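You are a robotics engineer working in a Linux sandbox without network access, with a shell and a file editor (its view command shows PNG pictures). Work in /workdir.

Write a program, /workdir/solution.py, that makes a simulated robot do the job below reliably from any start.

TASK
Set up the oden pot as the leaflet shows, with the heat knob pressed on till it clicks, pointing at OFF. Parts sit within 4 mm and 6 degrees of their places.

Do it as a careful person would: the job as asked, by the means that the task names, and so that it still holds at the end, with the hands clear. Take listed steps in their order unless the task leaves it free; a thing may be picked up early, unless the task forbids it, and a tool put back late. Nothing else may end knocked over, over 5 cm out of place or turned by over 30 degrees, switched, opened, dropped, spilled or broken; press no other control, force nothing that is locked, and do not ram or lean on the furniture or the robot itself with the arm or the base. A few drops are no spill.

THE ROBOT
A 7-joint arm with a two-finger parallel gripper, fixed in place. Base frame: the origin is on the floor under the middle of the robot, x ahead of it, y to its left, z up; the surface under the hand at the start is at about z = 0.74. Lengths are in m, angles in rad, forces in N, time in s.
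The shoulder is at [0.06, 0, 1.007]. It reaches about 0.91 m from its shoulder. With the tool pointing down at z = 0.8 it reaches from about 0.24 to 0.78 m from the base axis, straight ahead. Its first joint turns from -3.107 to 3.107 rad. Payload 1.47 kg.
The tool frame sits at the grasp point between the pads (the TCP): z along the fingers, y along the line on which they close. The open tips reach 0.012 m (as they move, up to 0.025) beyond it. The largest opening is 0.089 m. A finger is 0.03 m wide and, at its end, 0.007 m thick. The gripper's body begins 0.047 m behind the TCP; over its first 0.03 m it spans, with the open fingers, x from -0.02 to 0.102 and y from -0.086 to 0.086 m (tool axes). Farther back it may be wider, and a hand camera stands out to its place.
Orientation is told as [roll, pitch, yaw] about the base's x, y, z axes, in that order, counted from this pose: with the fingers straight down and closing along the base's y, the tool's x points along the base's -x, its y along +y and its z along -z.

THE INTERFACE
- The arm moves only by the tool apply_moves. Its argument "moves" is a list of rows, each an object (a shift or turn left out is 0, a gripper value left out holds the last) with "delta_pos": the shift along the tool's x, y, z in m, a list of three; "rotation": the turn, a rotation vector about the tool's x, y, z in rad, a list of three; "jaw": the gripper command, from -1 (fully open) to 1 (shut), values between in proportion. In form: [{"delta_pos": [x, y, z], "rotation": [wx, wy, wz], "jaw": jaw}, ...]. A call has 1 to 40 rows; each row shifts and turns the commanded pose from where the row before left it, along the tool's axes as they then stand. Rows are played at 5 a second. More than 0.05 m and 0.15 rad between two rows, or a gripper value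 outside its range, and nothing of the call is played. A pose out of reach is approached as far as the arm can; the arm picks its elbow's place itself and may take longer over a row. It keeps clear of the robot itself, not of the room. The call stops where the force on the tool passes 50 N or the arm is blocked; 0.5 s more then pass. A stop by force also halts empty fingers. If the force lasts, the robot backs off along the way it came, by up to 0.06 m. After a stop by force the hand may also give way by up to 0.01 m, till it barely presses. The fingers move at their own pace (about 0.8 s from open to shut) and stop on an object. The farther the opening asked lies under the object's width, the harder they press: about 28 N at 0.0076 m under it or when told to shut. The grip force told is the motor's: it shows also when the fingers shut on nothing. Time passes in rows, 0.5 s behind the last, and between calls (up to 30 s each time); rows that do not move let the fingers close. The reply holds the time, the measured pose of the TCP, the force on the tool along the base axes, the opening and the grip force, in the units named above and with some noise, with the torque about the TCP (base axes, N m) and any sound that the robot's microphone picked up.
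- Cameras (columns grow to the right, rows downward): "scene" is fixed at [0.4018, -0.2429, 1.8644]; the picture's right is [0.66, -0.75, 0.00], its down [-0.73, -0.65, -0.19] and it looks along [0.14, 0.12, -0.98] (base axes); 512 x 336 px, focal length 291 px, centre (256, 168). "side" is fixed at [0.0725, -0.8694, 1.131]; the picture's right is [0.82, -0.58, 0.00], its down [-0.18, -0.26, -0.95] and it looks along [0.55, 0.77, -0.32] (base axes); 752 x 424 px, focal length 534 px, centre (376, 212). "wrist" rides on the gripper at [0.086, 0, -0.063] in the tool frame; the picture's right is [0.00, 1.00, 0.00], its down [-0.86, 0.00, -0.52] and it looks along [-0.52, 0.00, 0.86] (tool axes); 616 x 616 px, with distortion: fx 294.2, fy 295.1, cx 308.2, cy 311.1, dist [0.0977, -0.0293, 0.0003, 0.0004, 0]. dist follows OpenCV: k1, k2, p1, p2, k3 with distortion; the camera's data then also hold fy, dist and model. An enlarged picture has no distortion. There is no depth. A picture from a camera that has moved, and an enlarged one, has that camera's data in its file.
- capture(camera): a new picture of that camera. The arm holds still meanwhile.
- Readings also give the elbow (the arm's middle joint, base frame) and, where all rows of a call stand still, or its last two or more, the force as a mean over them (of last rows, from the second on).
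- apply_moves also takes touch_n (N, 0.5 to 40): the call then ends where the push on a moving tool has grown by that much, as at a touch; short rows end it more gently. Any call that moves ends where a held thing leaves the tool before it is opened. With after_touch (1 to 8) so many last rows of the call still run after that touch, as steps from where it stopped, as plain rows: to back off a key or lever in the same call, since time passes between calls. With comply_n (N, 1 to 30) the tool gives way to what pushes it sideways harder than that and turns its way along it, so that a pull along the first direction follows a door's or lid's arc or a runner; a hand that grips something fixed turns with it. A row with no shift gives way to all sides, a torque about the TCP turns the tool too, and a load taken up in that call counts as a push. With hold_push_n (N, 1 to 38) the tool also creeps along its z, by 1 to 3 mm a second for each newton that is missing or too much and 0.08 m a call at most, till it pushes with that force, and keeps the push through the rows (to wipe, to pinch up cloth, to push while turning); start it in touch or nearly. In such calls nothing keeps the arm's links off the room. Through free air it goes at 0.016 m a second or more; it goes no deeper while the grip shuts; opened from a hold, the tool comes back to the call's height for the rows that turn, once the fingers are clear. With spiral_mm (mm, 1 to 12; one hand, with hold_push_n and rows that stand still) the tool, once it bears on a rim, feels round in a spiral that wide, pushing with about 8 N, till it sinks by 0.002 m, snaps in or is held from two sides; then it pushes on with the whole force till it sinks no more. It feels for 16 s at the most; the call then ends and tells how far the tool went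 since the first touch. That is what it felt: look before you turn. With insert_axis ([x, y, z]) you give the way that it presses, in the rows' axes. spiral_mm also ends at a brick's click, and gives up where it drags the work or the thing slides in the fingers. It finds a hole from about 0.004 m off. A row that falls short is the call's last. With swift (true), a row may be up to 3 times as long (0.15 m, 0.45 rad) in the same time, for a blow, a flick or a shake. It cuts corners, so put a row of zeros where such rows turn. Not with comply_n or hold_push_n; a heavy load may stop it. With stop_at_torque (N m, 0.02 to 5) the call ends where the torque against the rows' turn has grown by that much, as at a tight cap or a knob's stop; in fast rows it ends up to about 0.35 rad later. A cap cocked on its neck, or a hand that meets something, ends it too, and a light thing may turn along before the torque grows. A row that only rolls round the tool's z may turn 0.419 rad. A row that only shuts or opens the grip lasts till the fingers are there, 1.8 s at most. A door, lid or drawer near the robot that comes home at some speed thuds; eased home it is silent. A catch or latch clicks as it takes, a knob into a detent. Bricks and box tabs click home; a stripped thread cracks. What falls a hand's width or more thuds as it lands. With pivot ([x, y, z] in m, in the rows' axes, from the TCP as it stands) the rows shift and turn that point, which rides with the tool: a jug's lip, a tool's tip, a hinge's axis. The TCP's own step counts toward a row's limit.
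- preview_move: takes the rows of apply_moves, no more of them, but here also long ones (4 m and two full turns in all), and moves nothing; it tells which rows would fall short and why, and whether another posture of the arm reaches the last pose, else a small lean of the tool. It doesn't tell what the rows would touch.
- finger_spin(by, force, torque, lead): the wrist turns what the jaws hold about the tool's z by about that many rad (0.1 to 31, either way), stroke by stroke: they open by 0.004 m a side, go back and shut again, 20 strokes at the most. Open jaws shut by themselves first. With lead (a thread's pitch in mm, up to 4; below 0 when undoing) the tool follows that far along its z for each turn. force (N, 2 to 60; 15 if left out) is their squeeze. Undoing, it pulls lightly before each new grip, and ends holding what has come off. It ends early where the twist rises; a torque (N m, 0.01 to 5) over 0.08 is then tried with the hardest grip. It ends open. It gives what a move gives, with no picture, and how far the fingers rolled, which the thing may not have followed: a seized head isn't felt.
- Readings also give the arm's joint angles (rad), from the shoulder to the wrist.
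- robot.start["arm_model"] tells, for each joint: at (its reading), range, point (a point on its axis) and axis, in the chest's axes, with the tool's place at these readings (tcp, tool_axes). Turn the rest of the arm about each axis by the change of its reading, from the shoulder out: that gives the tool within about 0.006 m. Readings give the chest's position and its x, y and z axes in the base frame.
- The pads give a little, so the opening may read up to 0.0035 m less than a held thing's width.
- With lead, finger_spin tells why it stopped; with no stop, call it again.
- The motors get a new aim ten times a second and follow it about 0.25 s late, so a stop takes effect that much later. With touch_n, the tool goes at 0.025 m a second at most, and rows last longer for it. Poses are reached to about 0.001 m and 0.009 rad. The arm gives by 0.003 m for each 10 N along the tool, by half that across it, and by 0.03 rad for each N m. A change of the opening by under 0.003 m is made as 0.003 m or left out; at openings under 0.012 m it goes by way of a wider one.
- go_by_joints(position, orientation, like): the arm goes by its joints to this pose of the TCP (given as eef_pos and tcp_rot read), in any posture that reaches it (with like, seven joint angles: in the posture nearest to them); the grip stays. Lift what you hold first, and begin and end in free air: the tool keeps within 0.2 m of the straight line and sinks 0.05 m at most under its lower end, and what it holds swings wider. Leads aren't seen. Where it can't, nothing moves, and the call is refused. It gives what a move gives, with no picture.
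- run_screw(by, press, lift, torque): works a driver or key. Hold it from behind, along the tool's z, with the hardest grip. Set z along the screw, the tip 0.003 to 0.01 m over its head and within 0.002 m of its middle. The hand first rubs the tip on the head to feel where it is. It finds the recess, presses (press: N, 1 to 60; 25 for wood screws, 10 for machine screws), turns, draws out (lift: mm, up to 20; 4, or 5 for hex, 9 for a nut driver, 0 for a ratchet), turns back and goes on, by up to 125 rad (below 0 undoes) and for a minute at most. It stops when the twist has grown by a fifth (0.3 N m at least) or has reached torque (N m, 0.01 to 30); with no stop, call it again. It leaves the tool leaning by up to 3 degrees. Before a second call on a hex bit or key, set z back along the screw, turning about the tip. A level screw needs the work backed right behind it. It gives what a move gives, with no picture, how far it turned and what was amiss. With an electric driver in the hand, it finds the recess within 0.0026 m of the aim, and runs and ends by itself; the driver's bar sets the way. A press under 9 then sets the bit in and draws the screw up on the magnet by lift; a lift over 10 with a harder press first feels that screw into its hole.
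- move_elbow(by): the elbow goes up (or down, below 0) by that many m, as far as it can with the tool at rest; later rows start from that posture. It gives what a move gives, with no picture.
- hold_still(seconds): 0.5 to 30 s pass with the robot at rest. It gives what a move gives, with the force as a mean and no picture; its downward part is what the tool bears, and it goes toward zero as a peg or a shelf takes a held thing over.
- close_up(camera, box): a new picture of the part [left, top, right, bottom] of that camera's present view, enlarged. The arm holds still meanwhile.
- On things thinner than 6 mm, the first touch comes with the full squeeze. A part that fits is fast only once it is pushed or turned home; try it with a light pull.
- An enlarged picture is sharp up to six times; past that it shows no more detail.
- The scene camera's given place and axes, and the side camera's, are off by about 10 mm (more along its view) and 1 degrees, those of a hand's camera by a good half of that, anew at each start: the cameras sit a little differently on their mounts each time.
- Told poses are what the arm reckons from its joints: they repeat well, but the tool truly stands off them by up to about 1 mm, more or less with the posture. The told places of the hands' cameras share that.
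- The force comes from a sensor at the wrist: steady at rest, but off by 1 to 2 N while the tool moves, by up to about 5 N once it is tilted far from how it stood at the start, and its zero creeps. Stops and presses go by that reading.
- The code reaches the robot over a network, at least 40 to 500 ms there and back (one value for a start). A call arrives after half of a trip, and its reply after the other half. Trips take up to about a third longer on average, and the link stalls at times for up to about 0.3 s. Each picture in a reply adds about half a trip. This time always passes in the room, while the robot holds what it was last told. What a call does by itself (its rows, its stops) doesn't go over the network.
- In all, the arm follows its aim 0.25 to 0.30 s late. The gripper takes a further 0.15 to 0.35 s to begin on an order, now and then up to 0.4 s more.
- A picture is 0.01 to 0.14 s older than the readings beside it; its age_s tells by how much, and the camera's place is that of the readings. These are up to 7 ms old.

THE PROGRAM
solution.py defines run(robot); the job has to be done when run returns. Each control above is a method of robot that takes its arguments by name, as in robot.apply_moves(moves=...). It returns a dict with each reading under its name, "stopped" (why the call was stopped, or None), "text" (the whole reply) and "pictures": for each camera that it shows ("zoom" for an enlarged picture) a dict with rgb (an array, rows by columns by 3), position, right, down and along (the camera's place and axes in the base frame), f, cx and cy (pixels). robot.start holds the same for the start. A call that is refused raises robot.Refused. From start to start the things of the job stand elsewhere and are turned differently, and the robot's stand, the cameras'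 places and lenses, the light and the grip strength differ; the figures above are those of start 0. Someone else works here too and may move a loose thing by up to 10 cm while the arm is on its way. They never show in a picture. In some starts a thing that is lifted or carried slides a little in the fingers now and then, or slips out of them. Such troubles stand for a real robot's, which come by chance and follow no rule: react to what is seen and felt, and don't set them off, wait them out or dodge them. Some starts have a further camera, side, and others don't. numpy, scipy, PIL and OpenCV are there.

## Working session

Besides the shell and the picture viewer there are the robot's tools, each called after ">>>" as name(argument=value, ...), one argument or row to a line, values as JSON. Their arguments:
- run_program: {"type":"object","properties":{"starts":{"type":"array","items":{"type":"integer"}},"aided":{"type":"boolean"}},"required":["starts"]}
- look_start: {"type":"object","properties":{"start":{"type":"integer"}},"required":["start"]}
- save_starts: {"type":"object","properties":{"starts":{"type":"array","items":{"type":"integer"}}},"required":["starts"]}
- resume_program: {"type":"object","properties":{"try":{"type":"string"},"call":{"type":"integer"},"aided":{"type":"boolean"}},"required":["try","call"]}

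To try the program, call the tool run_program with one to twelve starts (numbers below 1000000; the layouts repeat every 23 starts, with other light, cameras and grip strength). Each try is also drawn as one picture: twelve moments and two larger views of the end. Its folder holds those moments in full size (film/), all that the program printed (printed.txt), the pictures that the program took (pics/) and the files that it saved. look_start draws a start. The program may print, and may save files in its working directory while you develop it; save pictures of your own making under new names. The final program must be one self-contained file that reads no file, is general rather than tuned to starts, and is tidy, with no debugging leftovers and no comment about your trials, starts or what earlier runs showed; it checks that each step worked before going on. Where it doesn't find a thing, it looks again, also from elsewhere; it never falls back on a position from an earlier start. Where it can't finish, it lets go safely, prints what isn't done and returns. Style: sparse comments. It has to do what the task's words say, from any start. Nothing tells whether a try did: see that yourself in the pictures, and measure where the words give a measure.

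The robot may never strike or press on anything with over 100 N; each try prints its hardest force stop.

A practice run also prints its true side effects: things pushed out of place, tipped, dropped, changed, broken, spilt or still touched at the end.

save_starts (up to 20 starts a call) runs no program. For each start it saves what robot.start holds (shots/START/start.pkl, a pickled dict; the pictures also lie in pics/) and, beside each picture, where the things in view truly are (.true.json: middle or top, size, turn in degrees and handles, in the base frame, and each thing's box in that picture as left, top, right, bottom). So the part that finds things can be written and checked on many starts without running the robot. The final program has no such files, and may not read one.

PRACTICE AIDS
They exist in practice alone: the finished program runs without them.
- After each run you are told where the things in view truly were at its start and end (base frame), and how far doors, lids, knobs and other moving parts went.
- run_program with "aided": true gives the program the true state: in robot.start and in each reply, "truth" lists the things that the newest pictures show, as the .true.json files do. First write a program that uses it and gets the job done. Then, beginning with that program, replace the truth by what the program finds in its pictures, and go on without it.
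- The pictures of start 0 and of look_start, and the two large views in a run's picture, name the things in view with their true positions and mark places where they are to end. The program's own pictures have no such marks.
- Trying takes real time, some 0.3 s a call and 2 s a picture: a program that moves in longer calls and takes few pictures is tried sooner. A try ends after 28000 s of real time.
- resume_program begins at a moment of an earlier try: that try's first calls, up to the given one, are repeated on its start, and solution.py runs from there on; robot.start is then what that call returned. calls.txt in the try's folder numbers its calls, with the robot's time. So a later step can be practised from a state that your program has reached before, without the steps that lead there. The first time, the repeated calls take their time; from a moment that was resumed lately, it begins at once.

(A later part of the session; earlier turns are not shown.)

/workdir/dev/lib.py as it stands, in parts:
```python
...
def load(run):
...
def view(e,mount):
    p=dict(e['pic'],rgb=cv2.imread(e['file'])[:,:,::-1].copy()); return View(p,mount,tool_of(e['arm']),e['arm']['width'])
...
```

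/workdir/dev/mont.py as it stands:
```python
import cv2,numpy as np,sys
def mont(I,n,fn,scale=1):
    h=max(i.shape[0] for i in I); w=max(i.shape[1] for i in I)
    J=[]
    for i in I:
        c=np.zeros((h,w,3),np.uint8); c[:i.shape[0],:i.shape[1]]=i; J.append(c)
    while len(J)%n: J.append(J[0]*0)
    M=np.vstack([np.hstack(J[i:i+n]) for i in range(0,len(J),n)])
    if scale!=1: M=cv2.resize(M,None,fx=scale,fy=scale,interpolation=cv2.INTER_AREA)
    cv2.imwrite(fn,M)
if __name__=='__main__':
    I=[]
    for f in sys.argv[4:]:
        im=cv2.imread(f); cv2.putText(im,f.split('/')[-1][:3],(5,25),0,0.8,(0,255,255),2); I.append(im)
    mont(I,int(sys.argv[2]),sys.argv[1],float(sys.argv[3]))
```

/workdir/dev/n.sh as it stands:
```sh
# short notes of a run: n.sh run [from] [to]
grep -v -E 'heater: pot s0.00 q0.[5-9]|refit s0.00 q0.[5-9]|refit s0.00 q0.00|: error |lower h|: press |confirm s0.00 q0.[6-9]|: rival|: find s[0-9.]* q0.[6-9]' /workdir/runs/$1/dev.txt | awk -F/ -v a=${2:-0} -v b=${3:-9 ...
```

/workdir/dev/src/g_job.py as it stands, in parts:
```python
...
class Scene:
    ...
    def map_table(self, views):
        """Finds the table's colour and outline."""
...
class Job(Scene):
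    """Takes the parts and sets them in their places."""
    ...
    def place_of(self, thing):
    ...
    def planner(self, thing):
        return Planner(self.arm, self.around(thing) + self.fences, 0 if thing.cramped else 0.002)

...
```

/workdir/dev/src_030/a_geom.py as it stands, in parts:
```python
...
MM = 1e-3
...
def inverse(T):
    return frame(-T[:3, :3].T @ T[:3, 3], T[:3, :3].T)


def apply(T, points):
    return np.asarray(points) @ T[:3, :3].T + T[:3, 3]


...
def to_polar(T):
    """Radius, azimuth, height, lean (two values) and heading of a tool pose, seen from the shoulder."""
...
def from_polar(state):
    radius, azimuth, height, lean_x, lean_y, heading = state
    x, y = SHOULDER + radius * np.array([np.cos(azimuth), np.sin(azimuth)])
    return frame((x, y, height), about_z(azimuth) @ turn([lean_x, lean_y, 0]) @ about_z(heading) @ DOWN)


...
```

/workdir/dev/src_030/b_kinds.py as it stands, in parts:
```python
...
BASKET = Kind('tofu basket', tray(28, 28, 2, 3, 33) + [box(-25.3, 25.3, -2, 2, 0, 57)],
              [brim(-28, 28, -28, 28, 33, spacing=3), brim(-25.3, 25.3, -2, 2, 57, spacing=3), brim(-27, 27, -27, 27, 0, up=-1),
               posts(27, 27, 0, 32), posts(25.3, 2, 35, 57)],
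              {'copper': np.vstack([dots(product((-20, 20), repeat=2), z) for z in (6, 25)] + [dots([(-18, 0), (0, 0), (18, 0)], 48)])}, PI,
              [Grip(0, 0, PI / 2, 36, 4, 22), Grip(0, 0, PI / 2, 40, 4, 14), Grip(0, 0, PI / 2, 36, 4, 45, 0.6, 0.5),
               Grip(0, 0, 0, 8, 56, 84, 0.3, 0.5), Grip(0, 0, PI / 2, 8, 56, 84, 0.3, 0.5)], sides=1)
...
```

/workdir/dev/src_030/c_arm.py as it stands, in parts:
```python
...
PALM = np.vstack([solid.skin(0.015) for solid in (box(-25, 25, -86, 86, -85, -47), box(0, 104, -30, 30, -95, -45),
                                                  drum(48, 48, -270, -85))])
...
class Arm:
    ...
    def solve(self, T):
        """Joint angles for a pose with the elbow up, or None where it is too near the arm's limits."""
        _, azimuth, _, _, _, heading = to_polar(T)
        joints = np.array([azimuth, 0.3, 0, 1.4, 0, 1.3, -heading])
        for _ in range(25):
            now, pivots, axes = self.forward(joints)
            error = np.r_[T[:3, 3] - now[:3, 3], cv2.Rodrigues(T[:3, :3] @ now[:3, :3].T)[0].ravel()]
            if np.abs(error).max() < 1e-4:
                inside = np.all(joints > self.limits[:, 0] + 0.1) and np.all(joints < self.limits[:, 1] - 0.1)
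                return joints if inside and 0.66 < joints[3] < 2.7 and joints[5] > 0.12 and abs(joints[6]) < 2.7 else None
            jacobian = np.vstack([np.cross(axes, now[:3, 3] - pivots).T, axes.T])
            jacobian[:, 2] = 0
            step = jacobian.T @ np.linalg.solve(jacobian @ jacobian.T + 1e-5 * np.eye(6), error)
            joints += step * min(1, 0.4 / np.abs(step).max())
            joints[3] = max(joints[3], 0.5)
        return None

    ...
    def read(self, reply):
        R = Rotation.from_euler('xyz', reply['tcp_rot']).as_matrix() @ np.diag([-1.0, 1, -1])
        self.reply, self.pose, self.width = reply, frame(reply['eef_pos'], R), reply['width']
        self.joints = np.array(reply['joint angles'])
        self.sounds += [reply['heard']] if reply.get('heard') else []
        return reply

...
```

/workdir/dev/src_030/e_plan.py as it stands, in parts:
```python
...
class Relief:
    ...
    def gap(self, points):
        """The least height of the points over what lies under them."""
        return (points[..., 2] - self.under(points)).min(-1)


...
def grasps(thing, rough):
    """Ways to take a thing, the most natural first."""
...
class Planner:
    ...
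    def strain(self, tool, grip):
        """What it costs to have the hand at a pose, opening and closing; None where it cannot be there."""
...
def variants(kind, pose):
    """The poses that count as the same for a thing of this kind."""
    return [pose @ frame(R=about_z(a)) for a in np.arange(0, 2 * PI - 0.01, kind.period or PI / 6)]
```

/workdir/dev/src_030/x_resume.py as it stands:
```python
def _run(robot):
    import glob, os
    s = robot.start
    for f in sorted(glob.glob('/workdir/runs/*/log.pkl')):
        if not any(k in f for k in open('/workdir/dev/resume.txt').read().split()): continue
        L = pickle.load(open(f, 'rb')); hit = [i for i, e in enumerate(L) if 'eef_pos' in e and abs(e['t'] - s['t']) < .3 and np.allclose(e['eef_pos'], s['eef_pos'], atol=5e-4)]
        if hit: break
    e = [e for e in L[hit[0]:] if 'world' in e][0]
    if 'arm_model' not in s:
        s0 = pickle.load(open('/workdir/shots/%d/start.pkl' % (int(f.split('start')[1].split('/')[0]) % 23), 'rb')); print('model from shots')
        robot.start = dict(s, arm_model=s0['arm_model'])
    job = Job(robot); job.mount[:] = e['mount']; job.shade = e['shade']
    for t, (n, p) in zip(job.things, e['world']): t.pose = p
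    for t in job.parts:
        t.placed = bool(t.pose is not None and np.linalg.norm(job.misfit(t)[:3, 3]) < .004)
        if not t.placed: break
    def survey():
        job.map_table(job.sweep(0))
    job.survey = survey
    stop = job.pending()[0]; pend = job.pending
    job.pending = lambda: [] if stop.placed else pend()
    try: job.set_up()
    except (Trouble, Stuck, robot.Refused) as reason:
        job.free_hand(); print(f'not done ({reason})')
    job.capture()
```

View /workdir/pics/a.png

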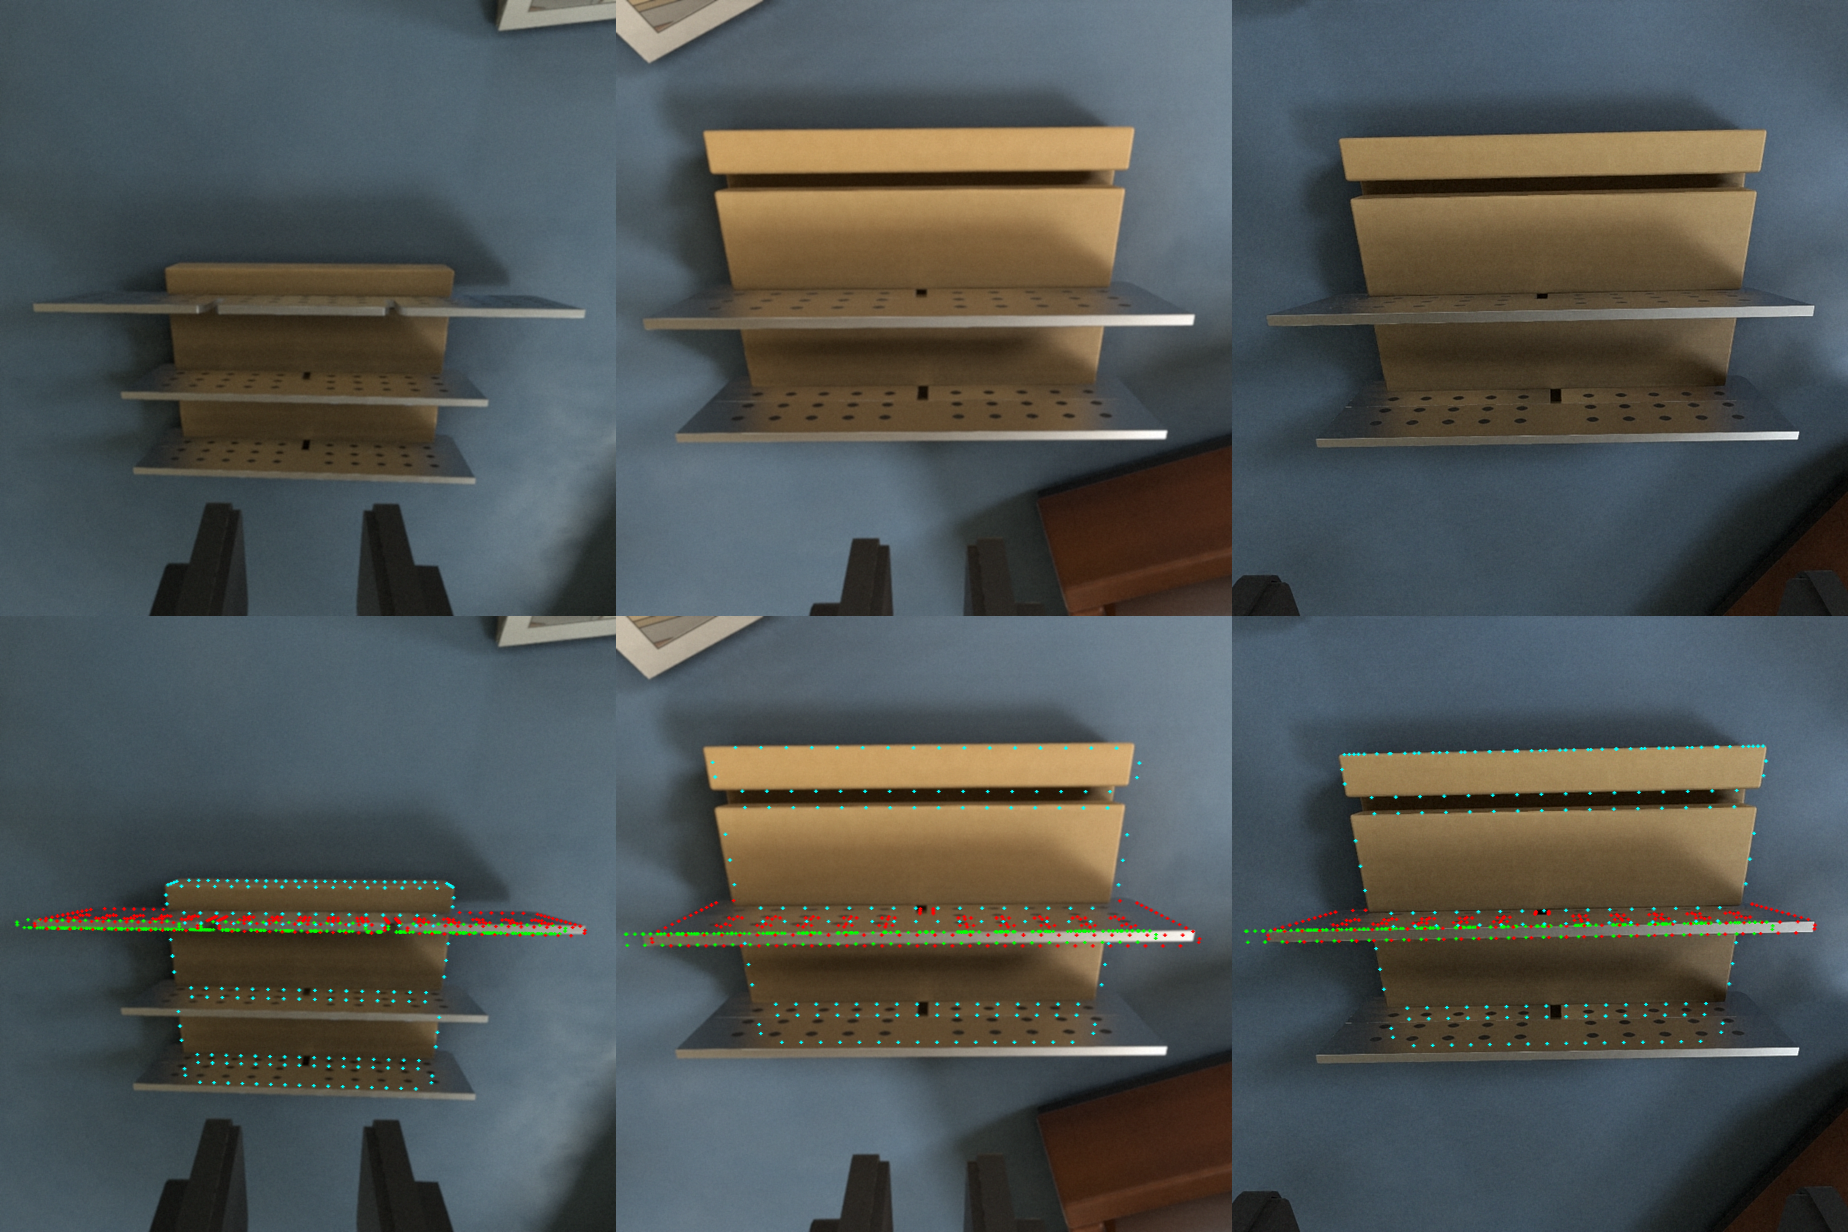

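```bash
cd /workdir/dev && cat > rel.py <<'E'
import pickle,sys,numpy as np
L=pickle.load(open('/workdir/runs/%s/log.pkl'%sys.argv[1],'rb')); name=sys.argv[2]; a,b=map(int,sys.argv[3:5]); last=None
np.set_printoptions(precision=1,suppress=True)
for e in L[a-1:b]:
    T=e.get('truth',[]); P=[t for t in T if t['name']=='inner pan']; H=[t for t in T if t['name']=='oden heater']
    if not P or not H or 'eef_pos' not in e: continue
    P=P[0]; y=np.radians(H[0]['yaw']); R=np.array([[np.cos(y),np.sin(y),0],[-np.sin(y),np.cos(y),0],[0,0,1]])
    t=min([t for t in T if name in t['name']],key=lambda t:np.linalg.norm(np.array(t['centre'])-e['eef_pos']))
    s='%s y%d t%d size%s'%(R@(np.array(t['centre'])-P['centre'])*1000+[0,0,3],(t['yaw']-P['yaw']+45)%90-45,t['tilt'],t['size'])
    if s!=last: print(e['n'],e['call'][:5],s,'tool',R@(np.array(e['eef_pos'])-t['centre'])*1000,'f',R@e['force'],(e.get('stopped') or '')[15:40])
    last=s
E
python rel.py 031_start245 long 130 290 | cut -c1-170 | awk 'NR<22 || NR%4==0'; python rel.py 031_start248 short 184 345 | cut -c1-170 | awk 'NR<12 || NR%5==0'
```

```text
131 apply [ -25.  -351.3  -18. ] y18 t4 size[0.212, 0.003, 0.056] tool [ 27.9  18.3 163.8] f [-0.   0.7  0.4] 
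139 apply [ -23.1 -350.6  -18. ] y18 t10 size[0.212, 0.003, 0.056] tool [-4.6 -1.6 30.7] f [-0.9  1.3  0.1] 
140 apply [ -24.7 -352.2   -3. ] y18 t10 size[0.212, 0.003, 0.056] tool [-5.4 -1.9 30.3] f [-0.2  0.2 -1.8] 
141 apply [ 9.2  1.  97. ] y0 t1 size[0.212, 0.003, 0.056] tool [-0.1 -0.8 30.9] f [-0.   0.3 -0.5] 
142 apply [ 8.5 -0.2 87. ] y0 t1 size[0.212, 0.003, 0.056] tool [-0.3  0.2 30.8] f [ 0.2  0.4 -0.2] 
143 apply [ 8.5 -0.2 88. ] y0 t1 size[0.212, 0.003, 0.056] tool [-0.2  0.  30.1] f [ 0.3  0.4 -0.2] 
144 apply [ 7.3  0.4 88. ] y0 t0 size[0.212, 0.003, 0.056] tool [-0.4 -0.4 30.2] f [ 0.2  0.4 -0.2] 
146 apply [ 7.3  0.4 87. ] y0 t0 size[0.212, 0.003, 0.056] tool [-0.3 -0.4 31.1] f [ 0.2  0.6 -0.2] 
148 apply [ 7.3  0.4 66. ] y0 t1 size[0.212, 0.003, 0.056] tool [-0.4 -0.4 30.3] f [-0.1  0.2 -0.6] 4: the force on the tool 
149 apply [ 7.3  0.4 64. ] y0 t1 size[0.212, 0.003, 0.056] tool [-0.1 -0.6 30.8] f [ 0.   0.2 -0.7] 
150 hold_ [ 7.3  0.4 65. ] y0 t1 size[0.212, 0.003, 0.056] tool [-0.1 -0.6 30. ] f [-0.   0.1 -0.7] 
151 apply [ 7.6 -0.6 64. ] y0 t1 size[0.212, 0.003, 0.056] tool [-0.8  0.2 30.3] f [ 0.1  0.4 -0.5] 1: the force on the tool 
152 apply [ 7.3  0.4 63. ] y0 t1 size[0.212, 0.003, 0.056] tool [-0.3 -0.2 30.8] f [-0.8  0.4  1.6] 
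153 hold_ [ 7.3  0.4 63. ] y0 t2 size[0.212, 0.003, 0.056] tool [-0.2 -0.3 30.6] f [-1.2  0.5  2.2] 
154 apply [ 8.2  0.7 64. ] y0 t1 size[0.212, 0.003, 0.056] tool [-0.8 -0.6 30.1] f [-0.1  0.4  0.3] 
155 apply [13.6  0.5 34. ] y1 t20 size[0.212, 0.003, 0.056] tool [-6.   0.7 26.8] f [-0.9  0.2  1.7] 5: it sank and bears agai
156 apply [14.2  1.7 34. ] y1 t20 size[0.212, 0.003, 0.056] tool [-6.3 -0.4 27.1] f [-0.2  0.3 -0.4] 
157 hold_ [13.3  1.4 35. ] y1 t20 size[0.212, 0.003, 0.056] tool [-6.  -0.2 26.6] f [-0.2  0.3 -0.3] 
158 apply [13.6  0.5 34. ] y1 t20 size[0.212, 0.003, 0.056] tool [-6.5  0.5 26.6] f [0.3 0.4 0.8] 2: the force on the tool 
159 apply [12.6  0.1 34. ] y1 t20 size[0.212, 0.003, 0.056] tool [-6.   0.7 26.6] f [-0.9  0.3  1.6] 
160 hold_ [13.6  0.5 34. ] y1 t20 size[0.212, 0.003, 0.056] tool [-6.6  0.5 26.6] f [0.1 0.3 2.8] 
166 apply [15.2  2.  34. ] y1 t20 size[0.212, 0.003, 0.056] tool [-6.   0.4 26. ] f [-1.2  0.8  2.6] 
180 apply [12.9  2.3 34. ] y1 t20 size[0.212, 0.003, 0.056] tool [-5.1  0.  26.3] f [-1.1  0.4  1.7] 2: the force on the tool 
192 apply [10.8 -0.5 91. ] y0 t17 size[0.212, 0.003, 0.056] tool [-2.5  0.2 26.6] f [-0.   0.4 -0.3] 
196 apply [ 8.9 -1.2 36. ] y0 t18 size[0.212, 0.003, 0.056] tool [-2.3  0.  26.5] f [ 0.2  0.5 -0.3] 
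203 hold_ [ 9.8 -0.9 33. ] y0 t20 size[0.212, 0.003, 0.056] tool [-2.9 -0.1 26.9] f [-1.4  0.4  3.4] 
212 apply [ 9.8 -4.  33. ] y0 t20 size[0.212, 0.003, 0.056] tool [-2.1 -0.5 26.8] f [0.5 1.1 3. ] 
217 apply [10.5 -2.7 33. ] y1 t20 size[0.212, 0.003, 0.056] tool [-2.8 -0.7 26.8] f [-1.   0.5  1.3] 2: the force on the tool 
261 apply [ 190.2 -272.9   -1. ] y20 t15 size[0.212, 0.003, 0.056] tool [ 0.5 -2.5 25.4] f [-1.1 -0.1  2.2] 
267 hold_ [ 191.2 -272.6   -4. ] y20 t14 size[0.212, 0.003, 0.056] tool [ 0.7 -2.8 25.3] f [-0.4  0.4 -0.2] 
272 apply [ 191.2 -272.6   -9. ] y20 t10 size[0.212, 0.003, 0.056] tool [ 0.7 -3.3 25.6] f [-0.3  0.3 -0.7] 
278 apply [ 191.2 -272.6  -13. ] y20 t8 size[0.212, 0.003, 0.056] tool [ 1.1 -2.5 25.1] f [-0.2  0.3 -0.4] 
284 apply [ 190.2 -272.9  -19. ] y20 t5 size[0.212, 0.003, 0.056] tool [ 0.9 -1.9 25.1] f [-0.5  0.6 -0.9] 
184 apply [-153.1  167.7  -18. ] y-19 t4 size[0.152, 0.003, 0.056] tool [  3.8  -1.1 116.6] f [-0.1  0.  -0.4] 
185 apply [-141.5  201.5  -18. ] y-19 t4 size[0.152, 0.003, 0.056] tool [32.6  6.5 78.5] f [-0.1 -0.1  0.3] 
189 apply [-141.6  198.5  -15. ] y-19 t14 size[0.152, 0.003, 0.056] tool [29.2 -1.5 29.3] f [1.1 0.7 2.7] 
190 apply [-141.5  199.5   -3. ] y-19 t16 size[0.152, 0.003, 0.056] tool [29.5 -0.7 28.7] f [ 0.1 -0.5 -2.5] 
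191 apply [ 37.8 -10.7  88. ] y0 t0 size[0.152, 0.003, 0.056] tool [  0.7 -27.7  29.8] f [ 0.3 -0.2 -0.5] 
195 apply [ 35.8 -10.6  89. ] y0 t0 size[0.152, 0.003, 0.056] tool [  0.9 -27.5  30.2] f [-0.1  0.  -0.4] 
197 apply [ 35.8 -11.6  65. ] y0 t1 size[0.152, 0.003, 0.056] tool [  0.8 -26.7  30.5] f [ 0.   0.  -0.7] 4: the force on the tool 
198 apply [ 35.8 -10.6  65. ] y0 t1 size[0.152, 0.003, 0.056] tool [  0.8 -27.   30. ] f [-0.1  0.3  1.2] 
201 apply [ 38.7 -15.7  61. ] y0 t5 size[0.152, 0.003, 0.056] tool [  0.8 -26.2  30.7] f [1.  1.4 4.5] 
202 apply [ 38.7 -16.7  61. ] y0 t5 size[0.152, 0.003, 0.056] tool [  0.2 -26.   30.7] f [ 0.9 -0.6  6.2] 
204 apply [ 37.7 -17.7  59. ] y0 t8 size[0.152, 0.003, 0.056] tool [  0.5 -25.5  31.4] f [ 0.5 -0.  -0.6] 2: the force on the tool 
216 apply [ 37.7 -17.7  56. ] y0 t10 size[0.152, 0.003, 0.056] tool [  0.9 -25.6  32.4] f [ 0.4  0.4 -0.3] 2: the force on the tool 
228 apply [ 33.7 -18.6  55. ] y0 t11 size[0.152, 0.003, 0.056] tool [  0.2 -24.8  32.3] f [2.5 0.2 4.9] 
239 hold_ [ 33.7 -18.6  54. ] y-1 t12 size[0.152, 0.003, 0.056] tool [  0.8 -24.9  33. ] f [1.9 0.9 2.7] 
246 apply [ 34.7 -19.6  54. ] y0 t13 size[0.152, 0.003, 0.056] tool [ -0.  -24.2  32.7] f [ 1.  -0.5  1.7] 2: the force on the tool 
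252 apply [ 33.7 -19.6  53. ] y-1 t13 size[0.152, 0.003, 0.056] tool [  0.6 -24.6  33.7] f [ 1.5 -0.1  0.9] 1: the force on the tool 
259 hold_ [ 35.8 -12.6  85. ] y0 t13 size[0.152, 0.003, 0.056] tool [  0.6 -24.8  33.5] f [ 0.   0.  -0.7] 
270 apply [ 36.7 -15.6  50. ] y-2 t16 size[0.152, 0.003, 0.056] tool [  0.5 -24.6  34.2] f [-0.3  0.1  0.8] 1: the force on the tool 
283 apply [ 37.7 -15.7  48. ] y-1 t17 size[0.152, 0.003, 0.056] tool [ -0.  -24.3  35.3] f [-1.  -0.5  2.4] 
292 apply [ 36.8 -12.6  41. ] y1 t24 size[0.152, 0.003, 0.056] tool [  1.5 -22.9  37.1] f [0.6 3.2 3. ] 
300 apply [ 37.7 -14.7  39. ] y1 t26 size[0.152, 0.003, 0.056] tool [  0.7 -22.2  38. ] f [0.1 0.7 0.7] 2: the force on the tool 
311 hold_ [ 37.7 -14.7  38. ] y1 t26 size[0.152, 0.003, 0.056] tool [  1.  -22.3  38.6] f [-1.5  1.8  2.4] 
320 apply [-193.9   64.4   20. ] y-40 t90 size[0.152, 0.003, 0.056] tool [-37.2   1.4  38.2] f [ 0.2 -0.6  1.6] 2: the force on the tool 
326 apply [-194.9   64.4   20. ] y44 t89 size[0.152, 0.003, 0.056] tool [-37.1   1.1  38.4] f [ 0.7 -0.4  1.4] 1: the force on the tool 
333 apply [-195.9   65.4   20. ] y42 t89 size[0.152, 0.003, 0.056] tool [-36.5   0.3  38.4] f [-0.3 -0.6  2.3] 
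341 apply [-195.9   64.4   20. ] y35 t90 size[0.152, 0.003, 0.056] tool [-36.5   1.3  38.1] f [ 0.2 -0.3  0.4] 1: the force on the tool 
```

```bash
cd /workdir/dev && python - <<'E'
import pickle,glob,numpy as np
np.set_printoptions(precision=2,suppress=True,linewidth=200)
noise=[]
for d in sorted(glob.glob('/workdir/runs/0[123]*')):
    try: L=pickle.load(open(d+'/log.pkl','rb'))
    except Exception: continue
    prev=None; rest=None; lasth=None; firstrest=None
    for i,e in enumerate(L):
        if e['call']=='hold_still':
            if not e.get('notes') or not any(n[0].startswith('lower h') for n in e['notes']): rest=e
            else: lasth=e
        for n in e.get('notes',[]):
            if n[0].startswith('spiral') and lasth is not None and (prev is None or e['n']-prev>45):
                f=np.array(lasth['mean force'])-rest['mean force']; t=np.array(lasth['ft_torque'])-rest['ft_torque']
                h=[x[0] for x in lasth['notes']][0][:12]
                T=lasth.get('truth',[]); H=[x for x in T if x['name']=='oden heater']; P=[x for x in T if x['name']=='inner pan']; me=[x for x in T if x['name']==n[1]]
                s=''
                if H and me and P:
                    y=np.radians(H[0]['yaw']); R=np.array([[np.cos(y),np.sin(y)],[-np.sin(y),np.cos(y)]]); me=min(me,key=lambda t:np.linalg.norm(np.array(t['centre'])-lasth['eef_pos']))
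                    ref=np.array(P[0]['centre'][:2]) if 'pan' not in n[1] else np.array(H[0]['centre'][:2])
                    r=np.array([-t[1],t[0]])/f[2]+np.array(lasth['eef_pos'][:2])-me['centre'][:2]
                    s='at %s t%d contact %s fxy %s'%((R@(me['centre'][:2]-ref)*1000).round(1),me['tilt'],(R@r*1000).round(0),(R@f[:2]).round(1))
                print(d[-12:],e['n'],n[1],h,'f %.1f'%f[2],s,n[0][6:28])
            if n[0].startswith('spiral'): prev=e['n']
print([k for k in lasth])
E
```

```text
/017_start11 101 inner pan lower h 42.9 f 2.0 at [-31.2   1.4] t1 contact [-25.  23.] fxy [-0.4 -1.7]  [ 1.21  1.76 -0.15] t
/017_start11 198 short divider lower h 66.4 f 3.3 at [-36.1   2.3] t0 contact [12. 64.] fxy [ 0.5 -0.5]  [-0.35  2.9   1.05] t
/017_start11 296 pierced lid lower h 5.4  f 2.4 at [-57.7   1. ] t1 contact [-64.  54.] fxy [-0.6  0.3]  [-0.62 -2.61 -0.85] t
/017_start11 469 mustard pot lower h 6.1  f 2.2 at [150.5  41.5] t1 contact [-5.  1.] fxy [ 0.9 -0.9]  [-1.81  0.31  0.37] t
/017_start12 423 mustard pot lower h 5.3  f 3.5 at [146.9  44. ] t35 contact [1. 6.] fxy [-0.1  0.1]  [-9.02 -0.58  4.96] t
/018_start12 249 heat knob lower h 7.1  f 3.0 at [ -37.5 -327.7] t1 contact [-27.  21.] fxy [-2.   2.4]  [-0.6   0.5  -0.29] t
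/020_start16 91 heat knob lower h 8.1  f 2.5 at [   5.8 -425.6] t0 contact [-15.  -3.] fxy [-0.  -0.4]  [-1.09 -1.27 -0.65] t
/020_start16 185 inner pan lower h 44.0 f 1.7 at [-31.3   1.8] t1 contact [ 12. -10.] fxy [ 0.5 -1.5]  [ 0.04 -1.28 -0.05] t
/020_start19 66 heat knob lower h 7.6  f 2.8 at [328.4 214. ] t1 contact [30.  3.] fxy [3.4 2.4]  [ 0.22 -1.09 -0.15] t
028_start230 143 inner pan lower h 42.8 f 2.4 at [-31.   -1.7] t1 contact [-18. -24.] fxy [0.1 2. ]  [-2.8  -0.81 -0.35] t
028_start233 196 short divider lower h 67.7 f 2.9 at [35.9 19.9] t1 contact [-0. 51.] fxy [ 0.  -0.2]  [ 1.2   1.66 67.55] t
028_start234 384 pierced lid lower h 3.7  f 2.7 at [-57.1   2. ] t1 contact [-49.  87.] fxy [ 0.1 -0.1]  [ 1.2   0.54 -1.17] t
028_start235 87 heat knob lower h 8.8  f 1.8 at [424.7  95.6] t1 contact [ 0. 22.] fxy [-0.4  0.9]  [ 0.12  0.89 -0.72] t
029_start230 101 inner pan lower h 56.6 f 3.4 at [-31.3  -9.8] t11 contact [ 26. -69.] fxy [-0.3  0.7]  [-0.49 -1.93 56.05] t
029_start231 208 short divider lower h 65.0 f 2.8 at [-36.5  -0.3] t4 contact [-10. -12.] fxy [ 0.1 -3.7]  [-0.45  2.82  3.05] t
029_start232 60 heat knob lower h 8.5  f 2.2 at [-219.3 -179.9] t2 contact [-40.  92.] fxy [-0.6  1.9]  [-5.23  1.64  0.01] t
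029_start236 114 inner pan lower h 43.1 f 3.6 at [-30.9  -2.9] t1 contact [-11.  -7.] fxy [0.2 2.4]  [ 0.37  2.83 -0.05] t
029_start238 66 heat knob lower h 8.5  f 2.5 at [142.4 245.1] t3 contact [-16.   2.] fxy [ 2.  -0.4]  [-0.4  -0.82  0.86] t
029_start238 190 short divider lower h 65.3 f 2.8 at [36.7 -1.6] t4 contact [-30. -81.] fxy [0.1 1. ]  [-0.02 -1.35  4.55] t
030_start236 112 inner pan lower h 42.1 f 2.0 at [-32.1  -2. ] t1 contact [-28. -42.] fxy [0.5 1.3]  [ 1.35  1.84 -1.25] t
030_start241 341 pierced lid lower h 5.0  f 2.1 at [-57.9   0. ] t1 contact [-60.  -9.] fxy [-0.6  0.5]  [-3.76  4.72 -0.43] t
031_start245 71 heat knob lower h 7.4  f 2.1 at [-56.3 224.9] t2 contact [18. 25.] fxy [2.4 1.7]  [-1.21  0.39 -0.86] t
031_start245 155 long divider lower h 64.6 f 2.2 at [7.3 0.4] t2 contact [113.   1.] fxy [-1.2  0.1]  [-1.19 -0.82 31.13] t
031_start247 171 short divider lower h 64.2 f 3.2 at [35.9  1.8] t5 contact [-11.  86.] fxy [ 0.3 -0.6]  [-0.48  0.91  1.35] t
031_start247 498 mustard pot lower h 6.0  f 3.4 at [149.2  45.8] t0 contact [-0. -1.] fxy [ 1.6 -0.5]  [-0.68 -0.26 -0.23] t
031_start248 201 short divider lower h 65.3 f 2.0 at [ 35.8 -10.6] t1 contact [ -9. -37.] fxy [0.1 0.8]  [-3.95 -2.45 61.47] t
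031_start248 509 short divider lower h 42.5 f 3.5 at [-36.    1.6] t6 contact [1. 9.] fxy [-0.  -0.3]  [-5.27 -1.66  3.75] t
031_start248 656 plain lid lower h 8.9  f 2.6 at [56.  0.] t0 contact [-62.  -3.] fxy [0.4 0.9]  [ 1.56 -0.45 -0.34] t
031_start248 756 mustard pot lower h 5.5  f 3.6 at [151.8  42.4] t0 contact [-31. -29.] fxy [-2.2 -2.6]  [-0.52  1.4   0.01] t
031_start249 193 short divider lower h 65.5 f 3.0 at [ 35.8 -11.8] t3 contact [ 14. -61.] fxy [0.5 0.4]  [ 2.45  0.15 65.23] t
['stopped', 't', 'eef_pos', 'tcp_rot', 'force', 'mean force', 'ft_torque', 'width', 'finger_force', 'joint angles', 'elbow', 'chest position', 'chest axes', 'truth', 'n', 'call', 'tag', 'notes']
```

```bash
cd /workdir/dev && sh n.sh 031_start249 309 420 | cut -c1-200; grep -E ": error" /workdir/runs/031_start249/dev.txt | head -14; cat plantest.py | head -30
```

```text
309/50 short divider: lowered h 58.5
309/50 short divider: TROUBLE it does not go in
329/51 short divider: lowered h 17.6
345/57 short divider: measure free s1.63 q0.68 moved [ 0.5 -16.1 -17.1] err [ 0.4 -0.1 0. ] y0.4 t0/0
345/57 short divider: final [28. 0. 1.57 30. 3. 15. 0. 0. 0. ] [0.61 0.54 0.79 0. 0. 1.02] -> [ 0.36 0.32 0.82 0. 0. -1.2 ]
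360/59 short divider: lowered h 1.2
368/62 short divider: check free 0.75 q0.75 moved [-0.2 0.6 -1.2] err [-0. 0.1 -0.5] y0.0 t0/0
372/64 short divider: measure s1.21 q0.74 moved [-5.7 2.4 0.5] err [0.4 0.4 0.3] y-0.4 t7/7
372/64 short divider: final [28. 0. 1.57 30. 3. 15. 0. 0. 0. ] [0.65 0.36 0.8 0.08 0.09 0.83] -> [0.45 0.27 0.82 0. 0. 2. ]
390/66 short divider: lowered h 0.6
397/69 short divider: check free 0.65 q0.65 moved [ 0.2 0.9 -0.5] err [ 0.4 0.4 -0.5] y-0.0 t0/0
402/71 tofu basket: measure s2.53 q0.82 moved [-1.2 0.5 -0. ] err [-0.1 -0.6 0.5] y-0.3 t0/0
402/71 tofu basket: push [-0.02 0.01 0. ] from [ 0.68 -0.1 0.77 0. 0. -1.88] False
418/73 tofu basket: measure s2.55 q0.74 moved [-7.1 3.4 0. ] err [ 0.2 -0.5 0.5] y0.1 t0/0
418/73 tofu basket: push [-0.02 0.01 0. ] from [ 0.65 -0.09 0.77 0. 0. -1.88] False
42/16 heat knob: error [ 21.01 530.05 -71.  ] 161.0
68/21 heat knob: error [ 0.62 -0.66 -0.  ] -0.2
84/24 heat knob: error [ 0.27  0.2  -0.  ] -0.3
88/26 inner pan: error [-177.13 -260.99  -24.  ] 14.8
111/31 inner pan: error [-0.68 -0.65  0.  ] 0.2
116/33 long divider: error [-299.82   98.86  -17.36] 29.3
138/38 long divider: error [-0.81 -0.32 -0.  ] 0.1
142/40 short divider: error [ 67.47 319.11 -17.4 ] -60.6
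169/46 short divider: error [ 52.73 328.73 -16.2 ] -60.6
345/57 short divider: error [-86.22 283.21 -27.5 ] -40.2
368/62 short divider: error [ 0.52 -0.16 -0.  ] 0.1
372/64 short divider: error [ 32.77 225.09 -17.03] -61.4
397/69 short divider: error [0.1  0.67 0.  ] 0.0
402/71 tofu basket: error [ 147.84 -309.48  -27.5 ] -63.0
import pickle,json,glob,time,types
src=''.join(open('/workdir/dev/src/'+f).read() for f in ('a_geom.py','b_kinds.py','c_arm.py','e_plan.py')); exec(src)
np.set_printoptions(precision=2,suppress=True,linewidth=200)
K={k.name:k for k in (HEATER,STAND,KNOB,PAN,LONG,SHORT,BASKET,PIERCED,PLAIN,WARMER,MUSTARD)}; K['oden heater']=HEATER
def layout(i):
    T={}
    for f in glob.glob(f'/workdir/shots/{i}/pics/*.true.json'):
        j=json.load(open(f)); j=j['things'] if isinstance(j,dict) else j
        for t in j: T[t['name'],tuple(t['centre'])]=t
    return [Thing(K[t['name']],upright(*t['centre'][:2],TABLE+K[t['name']].foot,np.radians(t['yaw']))) for t in T.values()]
if __name__=='__main__':
  for i in range(23):
    s=pickle.load(open(f'/workdir/shots/{i}/start.pkl','rb')); arm=Arm(types.SimpleNamespace(start=s)); W=layout(i)
    H=[t for t in W if t.kind is HEATER][0].pose; out=[]; t0=time.time()
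    for k,(x,y,z,a) in ((KNOB,(119,-45,71,0)),(PAN,(-31,0,24,0)),(LONG,(-31,0,27.5,0)),(SHORT,(5,0,27.5,PI/2)),(SHORT,(-67,0,27.5,PI/2)),(BASKET,(41.5,-39.5,27.5,0)),(PIERCED,(-86.5,0,89,0)),(PLAIN,(24.5,0,89,0)),(WARMER,(-103,39.5,27.5,0)),(MUSTARD,(119,42,70,0))):
        c=[t for t in W if t.kind is k and not t.placed]
        if not c: out.append('?'); continue
        t=c[0]; goal=H@upright(x*MM,y*MM,z*MM,a); P=Planner(arm,[o for o in W if o is not t])
        g,p=P.transfer(t,lambda g:variants(k,goal)); tag=''
        if g is None:
            tag='R'; g=next((g for g in grasps(t,True) if P.strain(g.tool,g.grip) is not None),None)
        out.append('%s:%s'%(k.name[:3],'NONE' if g is None else tag+'%.1f'%g.cost+('' if k not in(LONG,SHORT) else '(%d,%.2f)'%(g.grip.x,np.hypot(*to_polar(g.tool)[3:5])))))
        t.pose=goal; t.placed=True
    print(i,' '.join(out),'%.1fs'%(time.time()-t0))
```

```bash
cd /workdir/dev && cat > off.py <<'E'
from lib import *
import types
np.set_printoptions(precision=2,suppress=True,linewidth=200)
START=pickle.load(open('/workdir/shots/0/start.pkl','rb'))
def job_at(run,n,placed):
    L=pickle.load(open('/workdir/runs/%s/log.pkl'%run,'rb')); P=load(run)
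    j=Job(types.SimpleNamespace(start=START)); j.map_table([view(e,np.zeros(6)) for e in P[:3]])
    c=[e for e in L[n-1:] if 'world' in e][0]
    for t,(a,p) in zip(j.things,c['world']): t.pose=p; t.sure=True
    for t in j.parts[:placed]: t.placed=True
    j.mount[:]=c['mount']; return j
E
cat > t28.py <<'E'
from off import *
j=job_at('031_start249',403,5); t=j.basket; pl=j.planner(t)
print([ (th.kind.name,(inverse(j.pan.pose)@th.pose)[:3,3]/MM) for th in j.dividers],(inverse(j.pan.pose)@j.place_of(t))[:3,3]/MM)
goals=variants(BASKET,j.place_of(t))
for g in grasps(t,False):
    out=[]
    for p in goals:
        T=p@inverse(g.hold); pl.strain(T,g.grip)
        out.append('%s palm%.0f fing%.0f ik%d'%(to_polar(T)[[0,5]],pl.roomy.gap(apply(T,PALM))/MM,pl.tight.gap(apply(T,pl.fingers[g.grip]))/MM,j.arm.solve(T) is not None))
    print(g.grip[3],'%.2f'%g.cost,to_polar(g.tool)[3:],pl.strain(g.tool,g.grip),out)
E
timeout 300 python t28.py
```

```text
[('long divider', array([0.25, 0.9 , 3.5 ])), ('short divider', array([36.18,  0.25,  3.5 ])), ('short divider', array([-36.87,   0.1 ,   3.5 ]))] [ 72.97 -38.74   3.5 ]
40 0.00 [ 0.   -0.   -0.34] None ['[ 0.32 -2.76] palm43 fing31 ik0', '[0.32 0.38] palm43 fing31 ik0']
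36 0.00 [ 0.   -0.   -0.34] None ['[ 0.32 -2.76] palm39 fing22 ik0', '[0.32 0.38] palm39 fing22 ik0']
40 0.20 [-0.03 -0.09 -0.34] None ['[ 0.32 -2.76] palm44 fing30 ik0', '[0.32 0.39] palm44 fing30 ik0']
36 0.20 [-0.03 -0.09 -0.34] None ['[ 0.32 -2.76] palm40 fing22 ik0', '[0.32 0.39] palm40 fing22 ik0']
40 0.40 [-0.07 -0.19 -0.35] None ['[ 0.33 -2.76] palm42 fing30 ik0', '[0.32 0.39] palm42 fing30 ik0']
36 0.40 [-0.07 -0.19 -0.35] None ['[ 0.33 -2.76] palm38 fing21 ik0', '[0.32 0.39] palm38 fing21 ik0']
40 0.60 [-0.1  -0.28 -0.35] None ['[ 0.33 -2.77] palm39 fing28 ik0', '[0.32 0.39] palm39 fing28 ik0']
36 0.60 [-0.1  -0.28 -0.35] None ['[ 0.33 -2.77] palm35 fing20 ik0', '[0.32 0.39] palm35 fing20 ik0']
40 0.80 [-0.14 -0.38 -0.35] None ['[ 0.33 -2.77] palm36 fing26 ik0', '[0.31 0.39] palm37 fing17 ik0']
36 0.80 [-0.14 -0.38 -0.35] None ['[ 0.33 -2.77] palm32 fing18 ik0', '[0.31 0.39] palm33 fing13 ik0']
```

```bash
cd /workdir/dev && cat > t29.py <<'E'
from off import *
import inspect
src=open('src/c_arm.py').read().replace("return joints if inside and 0.66 < joints[3] < 2.7 and joints[5] > 0.12 and abs(joints[6]) < 2.7 else None","return joints")
exec(src)
for s in (0,3,19):
  st=pickle.load(open('/workdir/shots/%d/start.pkl'%s,'rb')); a=Arm(types.SimpleNamespace(start=st)); print(st['chest position'])
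  if s==0: print(a.limits.T)
  for z in (.77,.83,.9):
    for r in (.2,.25,.28,.32,.36):
        if s==0 or z==.83: print(z,r,a.solve(from_polar([r,.3,z,0,0,.38])),a.solve(from_polar([r,.3,z,0,.2,.38])))
L=pickle.load(open('/workdir/runs/031_start249/log.pkl','rb')); print(L[0]['chest position'])
import glob
print(sorted(set(round(pickle.load(open(d,'rb'))[0]['chest position'][2],2) for d in glob.glob('/workdir/runs/0[23]*/log.pkl'))))
E
timeout 300 python t29.py
```

```text
[0.0001, 0.0001, 1.0068]
[[-3.05 -2.02 -3.05 -0.05 -3.05 -1.66 -3.05]
 [ 3.05  2.06  3.05  3.16  3.05  3.11  3.05]]
0.77 0.2 [ 0.3  -0.52  0.    3.19  0.    0.47 -0.38] [ 0.3  -0.33  0.    3.02 -0.    0.65 -0.38]
0.77 0.25 [ 0.3  -0.28  0.    3.02  0.    0.4  -0.38] [ 0.3  -0.15  0.    2.85 -0.    0.64 -0.38]
0.77 0.28 [ 0.3  -0.17  0.    2.92  0.    0.39 -0.38] [ 0.3  -0.05  0.    2.75 -0.    0.65 -0.38]
0.77 0.32 [ 0.3  -0.05  0.    2.79  0.    0.4  -0.38] [ 0.3   0.06  0.    2.61 -0.    0.67 -0.38]
0.77 0.36 [ 0.3   0.06  0.    2.65  0.    0.43 -0.38] [ 0.3   0.16  0.    2.47 -0.    0.71 -0.38]
0.83 0.2 [ 0.3  -0.86  0.    3.13  0.    0.87 -0.38] [ 0.3  -0.59  0.    2.96 -0.    0.97 -0.38]
0.83 0.25 [ 0.3  -0.56  0.    2.98  0.    0.72 -0.38] [ 0.3  -0.36  0.    2.81 -0.    0.9  -0.38]
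0.83 0.28 [ 0.3  -0.42  0.    2.88  0.    0.67 -0.38] [ 0.3  -0.25  0.    2.71 -0.    0.88 -0.38]
0.83 0.32 [ 0.3  -0.26  0.    2.75  0.    0.65 -0.38] [ 0.3  -0.12  0.    2.57 -0.    0.88 -0.38]
0.83 0.36 [ 0.3  -0.12  0.    2.62  0.    0.64 -0.38] [ 0.3   0.01  0.    2.43 -0.    0.9  -0.38]
0.9 0.2 [ 0.3  -1.02  0.    2.98  0.    1.18 -0.38] [ 0.3  -0.75  0.    2.83 -0.    1.26 -0.38]
0.9 0.25 [ 0.3  -0.74  0.    2.86  0.    1.02 -0.38] [ 0.3  -0.53  0.    2.7  -0.    1.17 -0.38]
0.9 0.28 [ 0.3  -0.6   0.    2.78  0.    0.96 -0.38] [ 0.3  -0.41  0.    2.61 -0.    1.14 -0.38]
0.9 0.32 [ 0.3  -0.43  0.    2.66  0.    0.91 -0.38] [ 0.3  -0.26  0.    2.48 -0.    1.12 -0.38]
0.9 0.36 [ 0.3  -0.28  0.    2.53  0.    0.89 -0.38] [ 0.3  -0.12  0.    2.35 -0.    1.12 -0.38]
[-0.0, 0.0001, 1.0071]
0.83 0.2 [ 0.3  -0.86  0.    3.13 -0.    0.87 -0.38] [ 0.3  -0.59  0.    2.96 -0.    0.97 -0.38]
0.83 0.25 [ 0.3  -0.56  0.    2.98 -0.    0.72 -0.38] [ 0.3  -0.36  0.    2.81 -0.    0.9  -0.38]
0.83 0.28 [ 0.3  -0.41  0.    2.88 -0.    0.67 -0.38] [ 0.3  -0.25  0.    2.71 -0.    0.88 -0.38]
0.83 0.32 [ 0.3  -0.26  0.    2.75 -0.    0.65 -0.38] [ 0.3  -0.11  0.    2.58 -0.    0.88 -0.38]
0.83 0.36 [ 0.3  -0.12  0.    2.62 -0.    0.64 -0.38] [ 0.3   0.01  0.    2.44 -0.    0.9  -0.38]
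[0.0001, 0.0, 1.0069]
0.83 0.2 [ 0.3  -0.86  0.    3.13  0.    0.87 -0.38] [ 0.3  -0.59  0.    2.96 -0.    0.97 -0.38]
0.83 0.25 [ 0.3  -0.56  0.    2.98  0.    0.72 -0.38] [ 0.3  -0.36  0.    2.81 -0.    0.9  -0.38]
0.83 0.28 [ 0.3  -0.42  0.    2.88  0.    0.67 -0.38] [ 0.3  -0.25  0.    2.71 -0.    0.88 -0.38]
0.83 0.32 [ 0.3  -0.26  0.    2.75  0.    0.65 -0.38] [ 0.3  -0.12  0.    2.58 -0.    0.88 -0.38]
0.83 0.36 [ 0.3  -0.12  0.    2.62 -0.    0.64 -0.38] [ 0.3   0.01  0.    2.44 -0.    0.9  -0.38]
[-0.0, -0.0, 1.0071]
[1.01]
```

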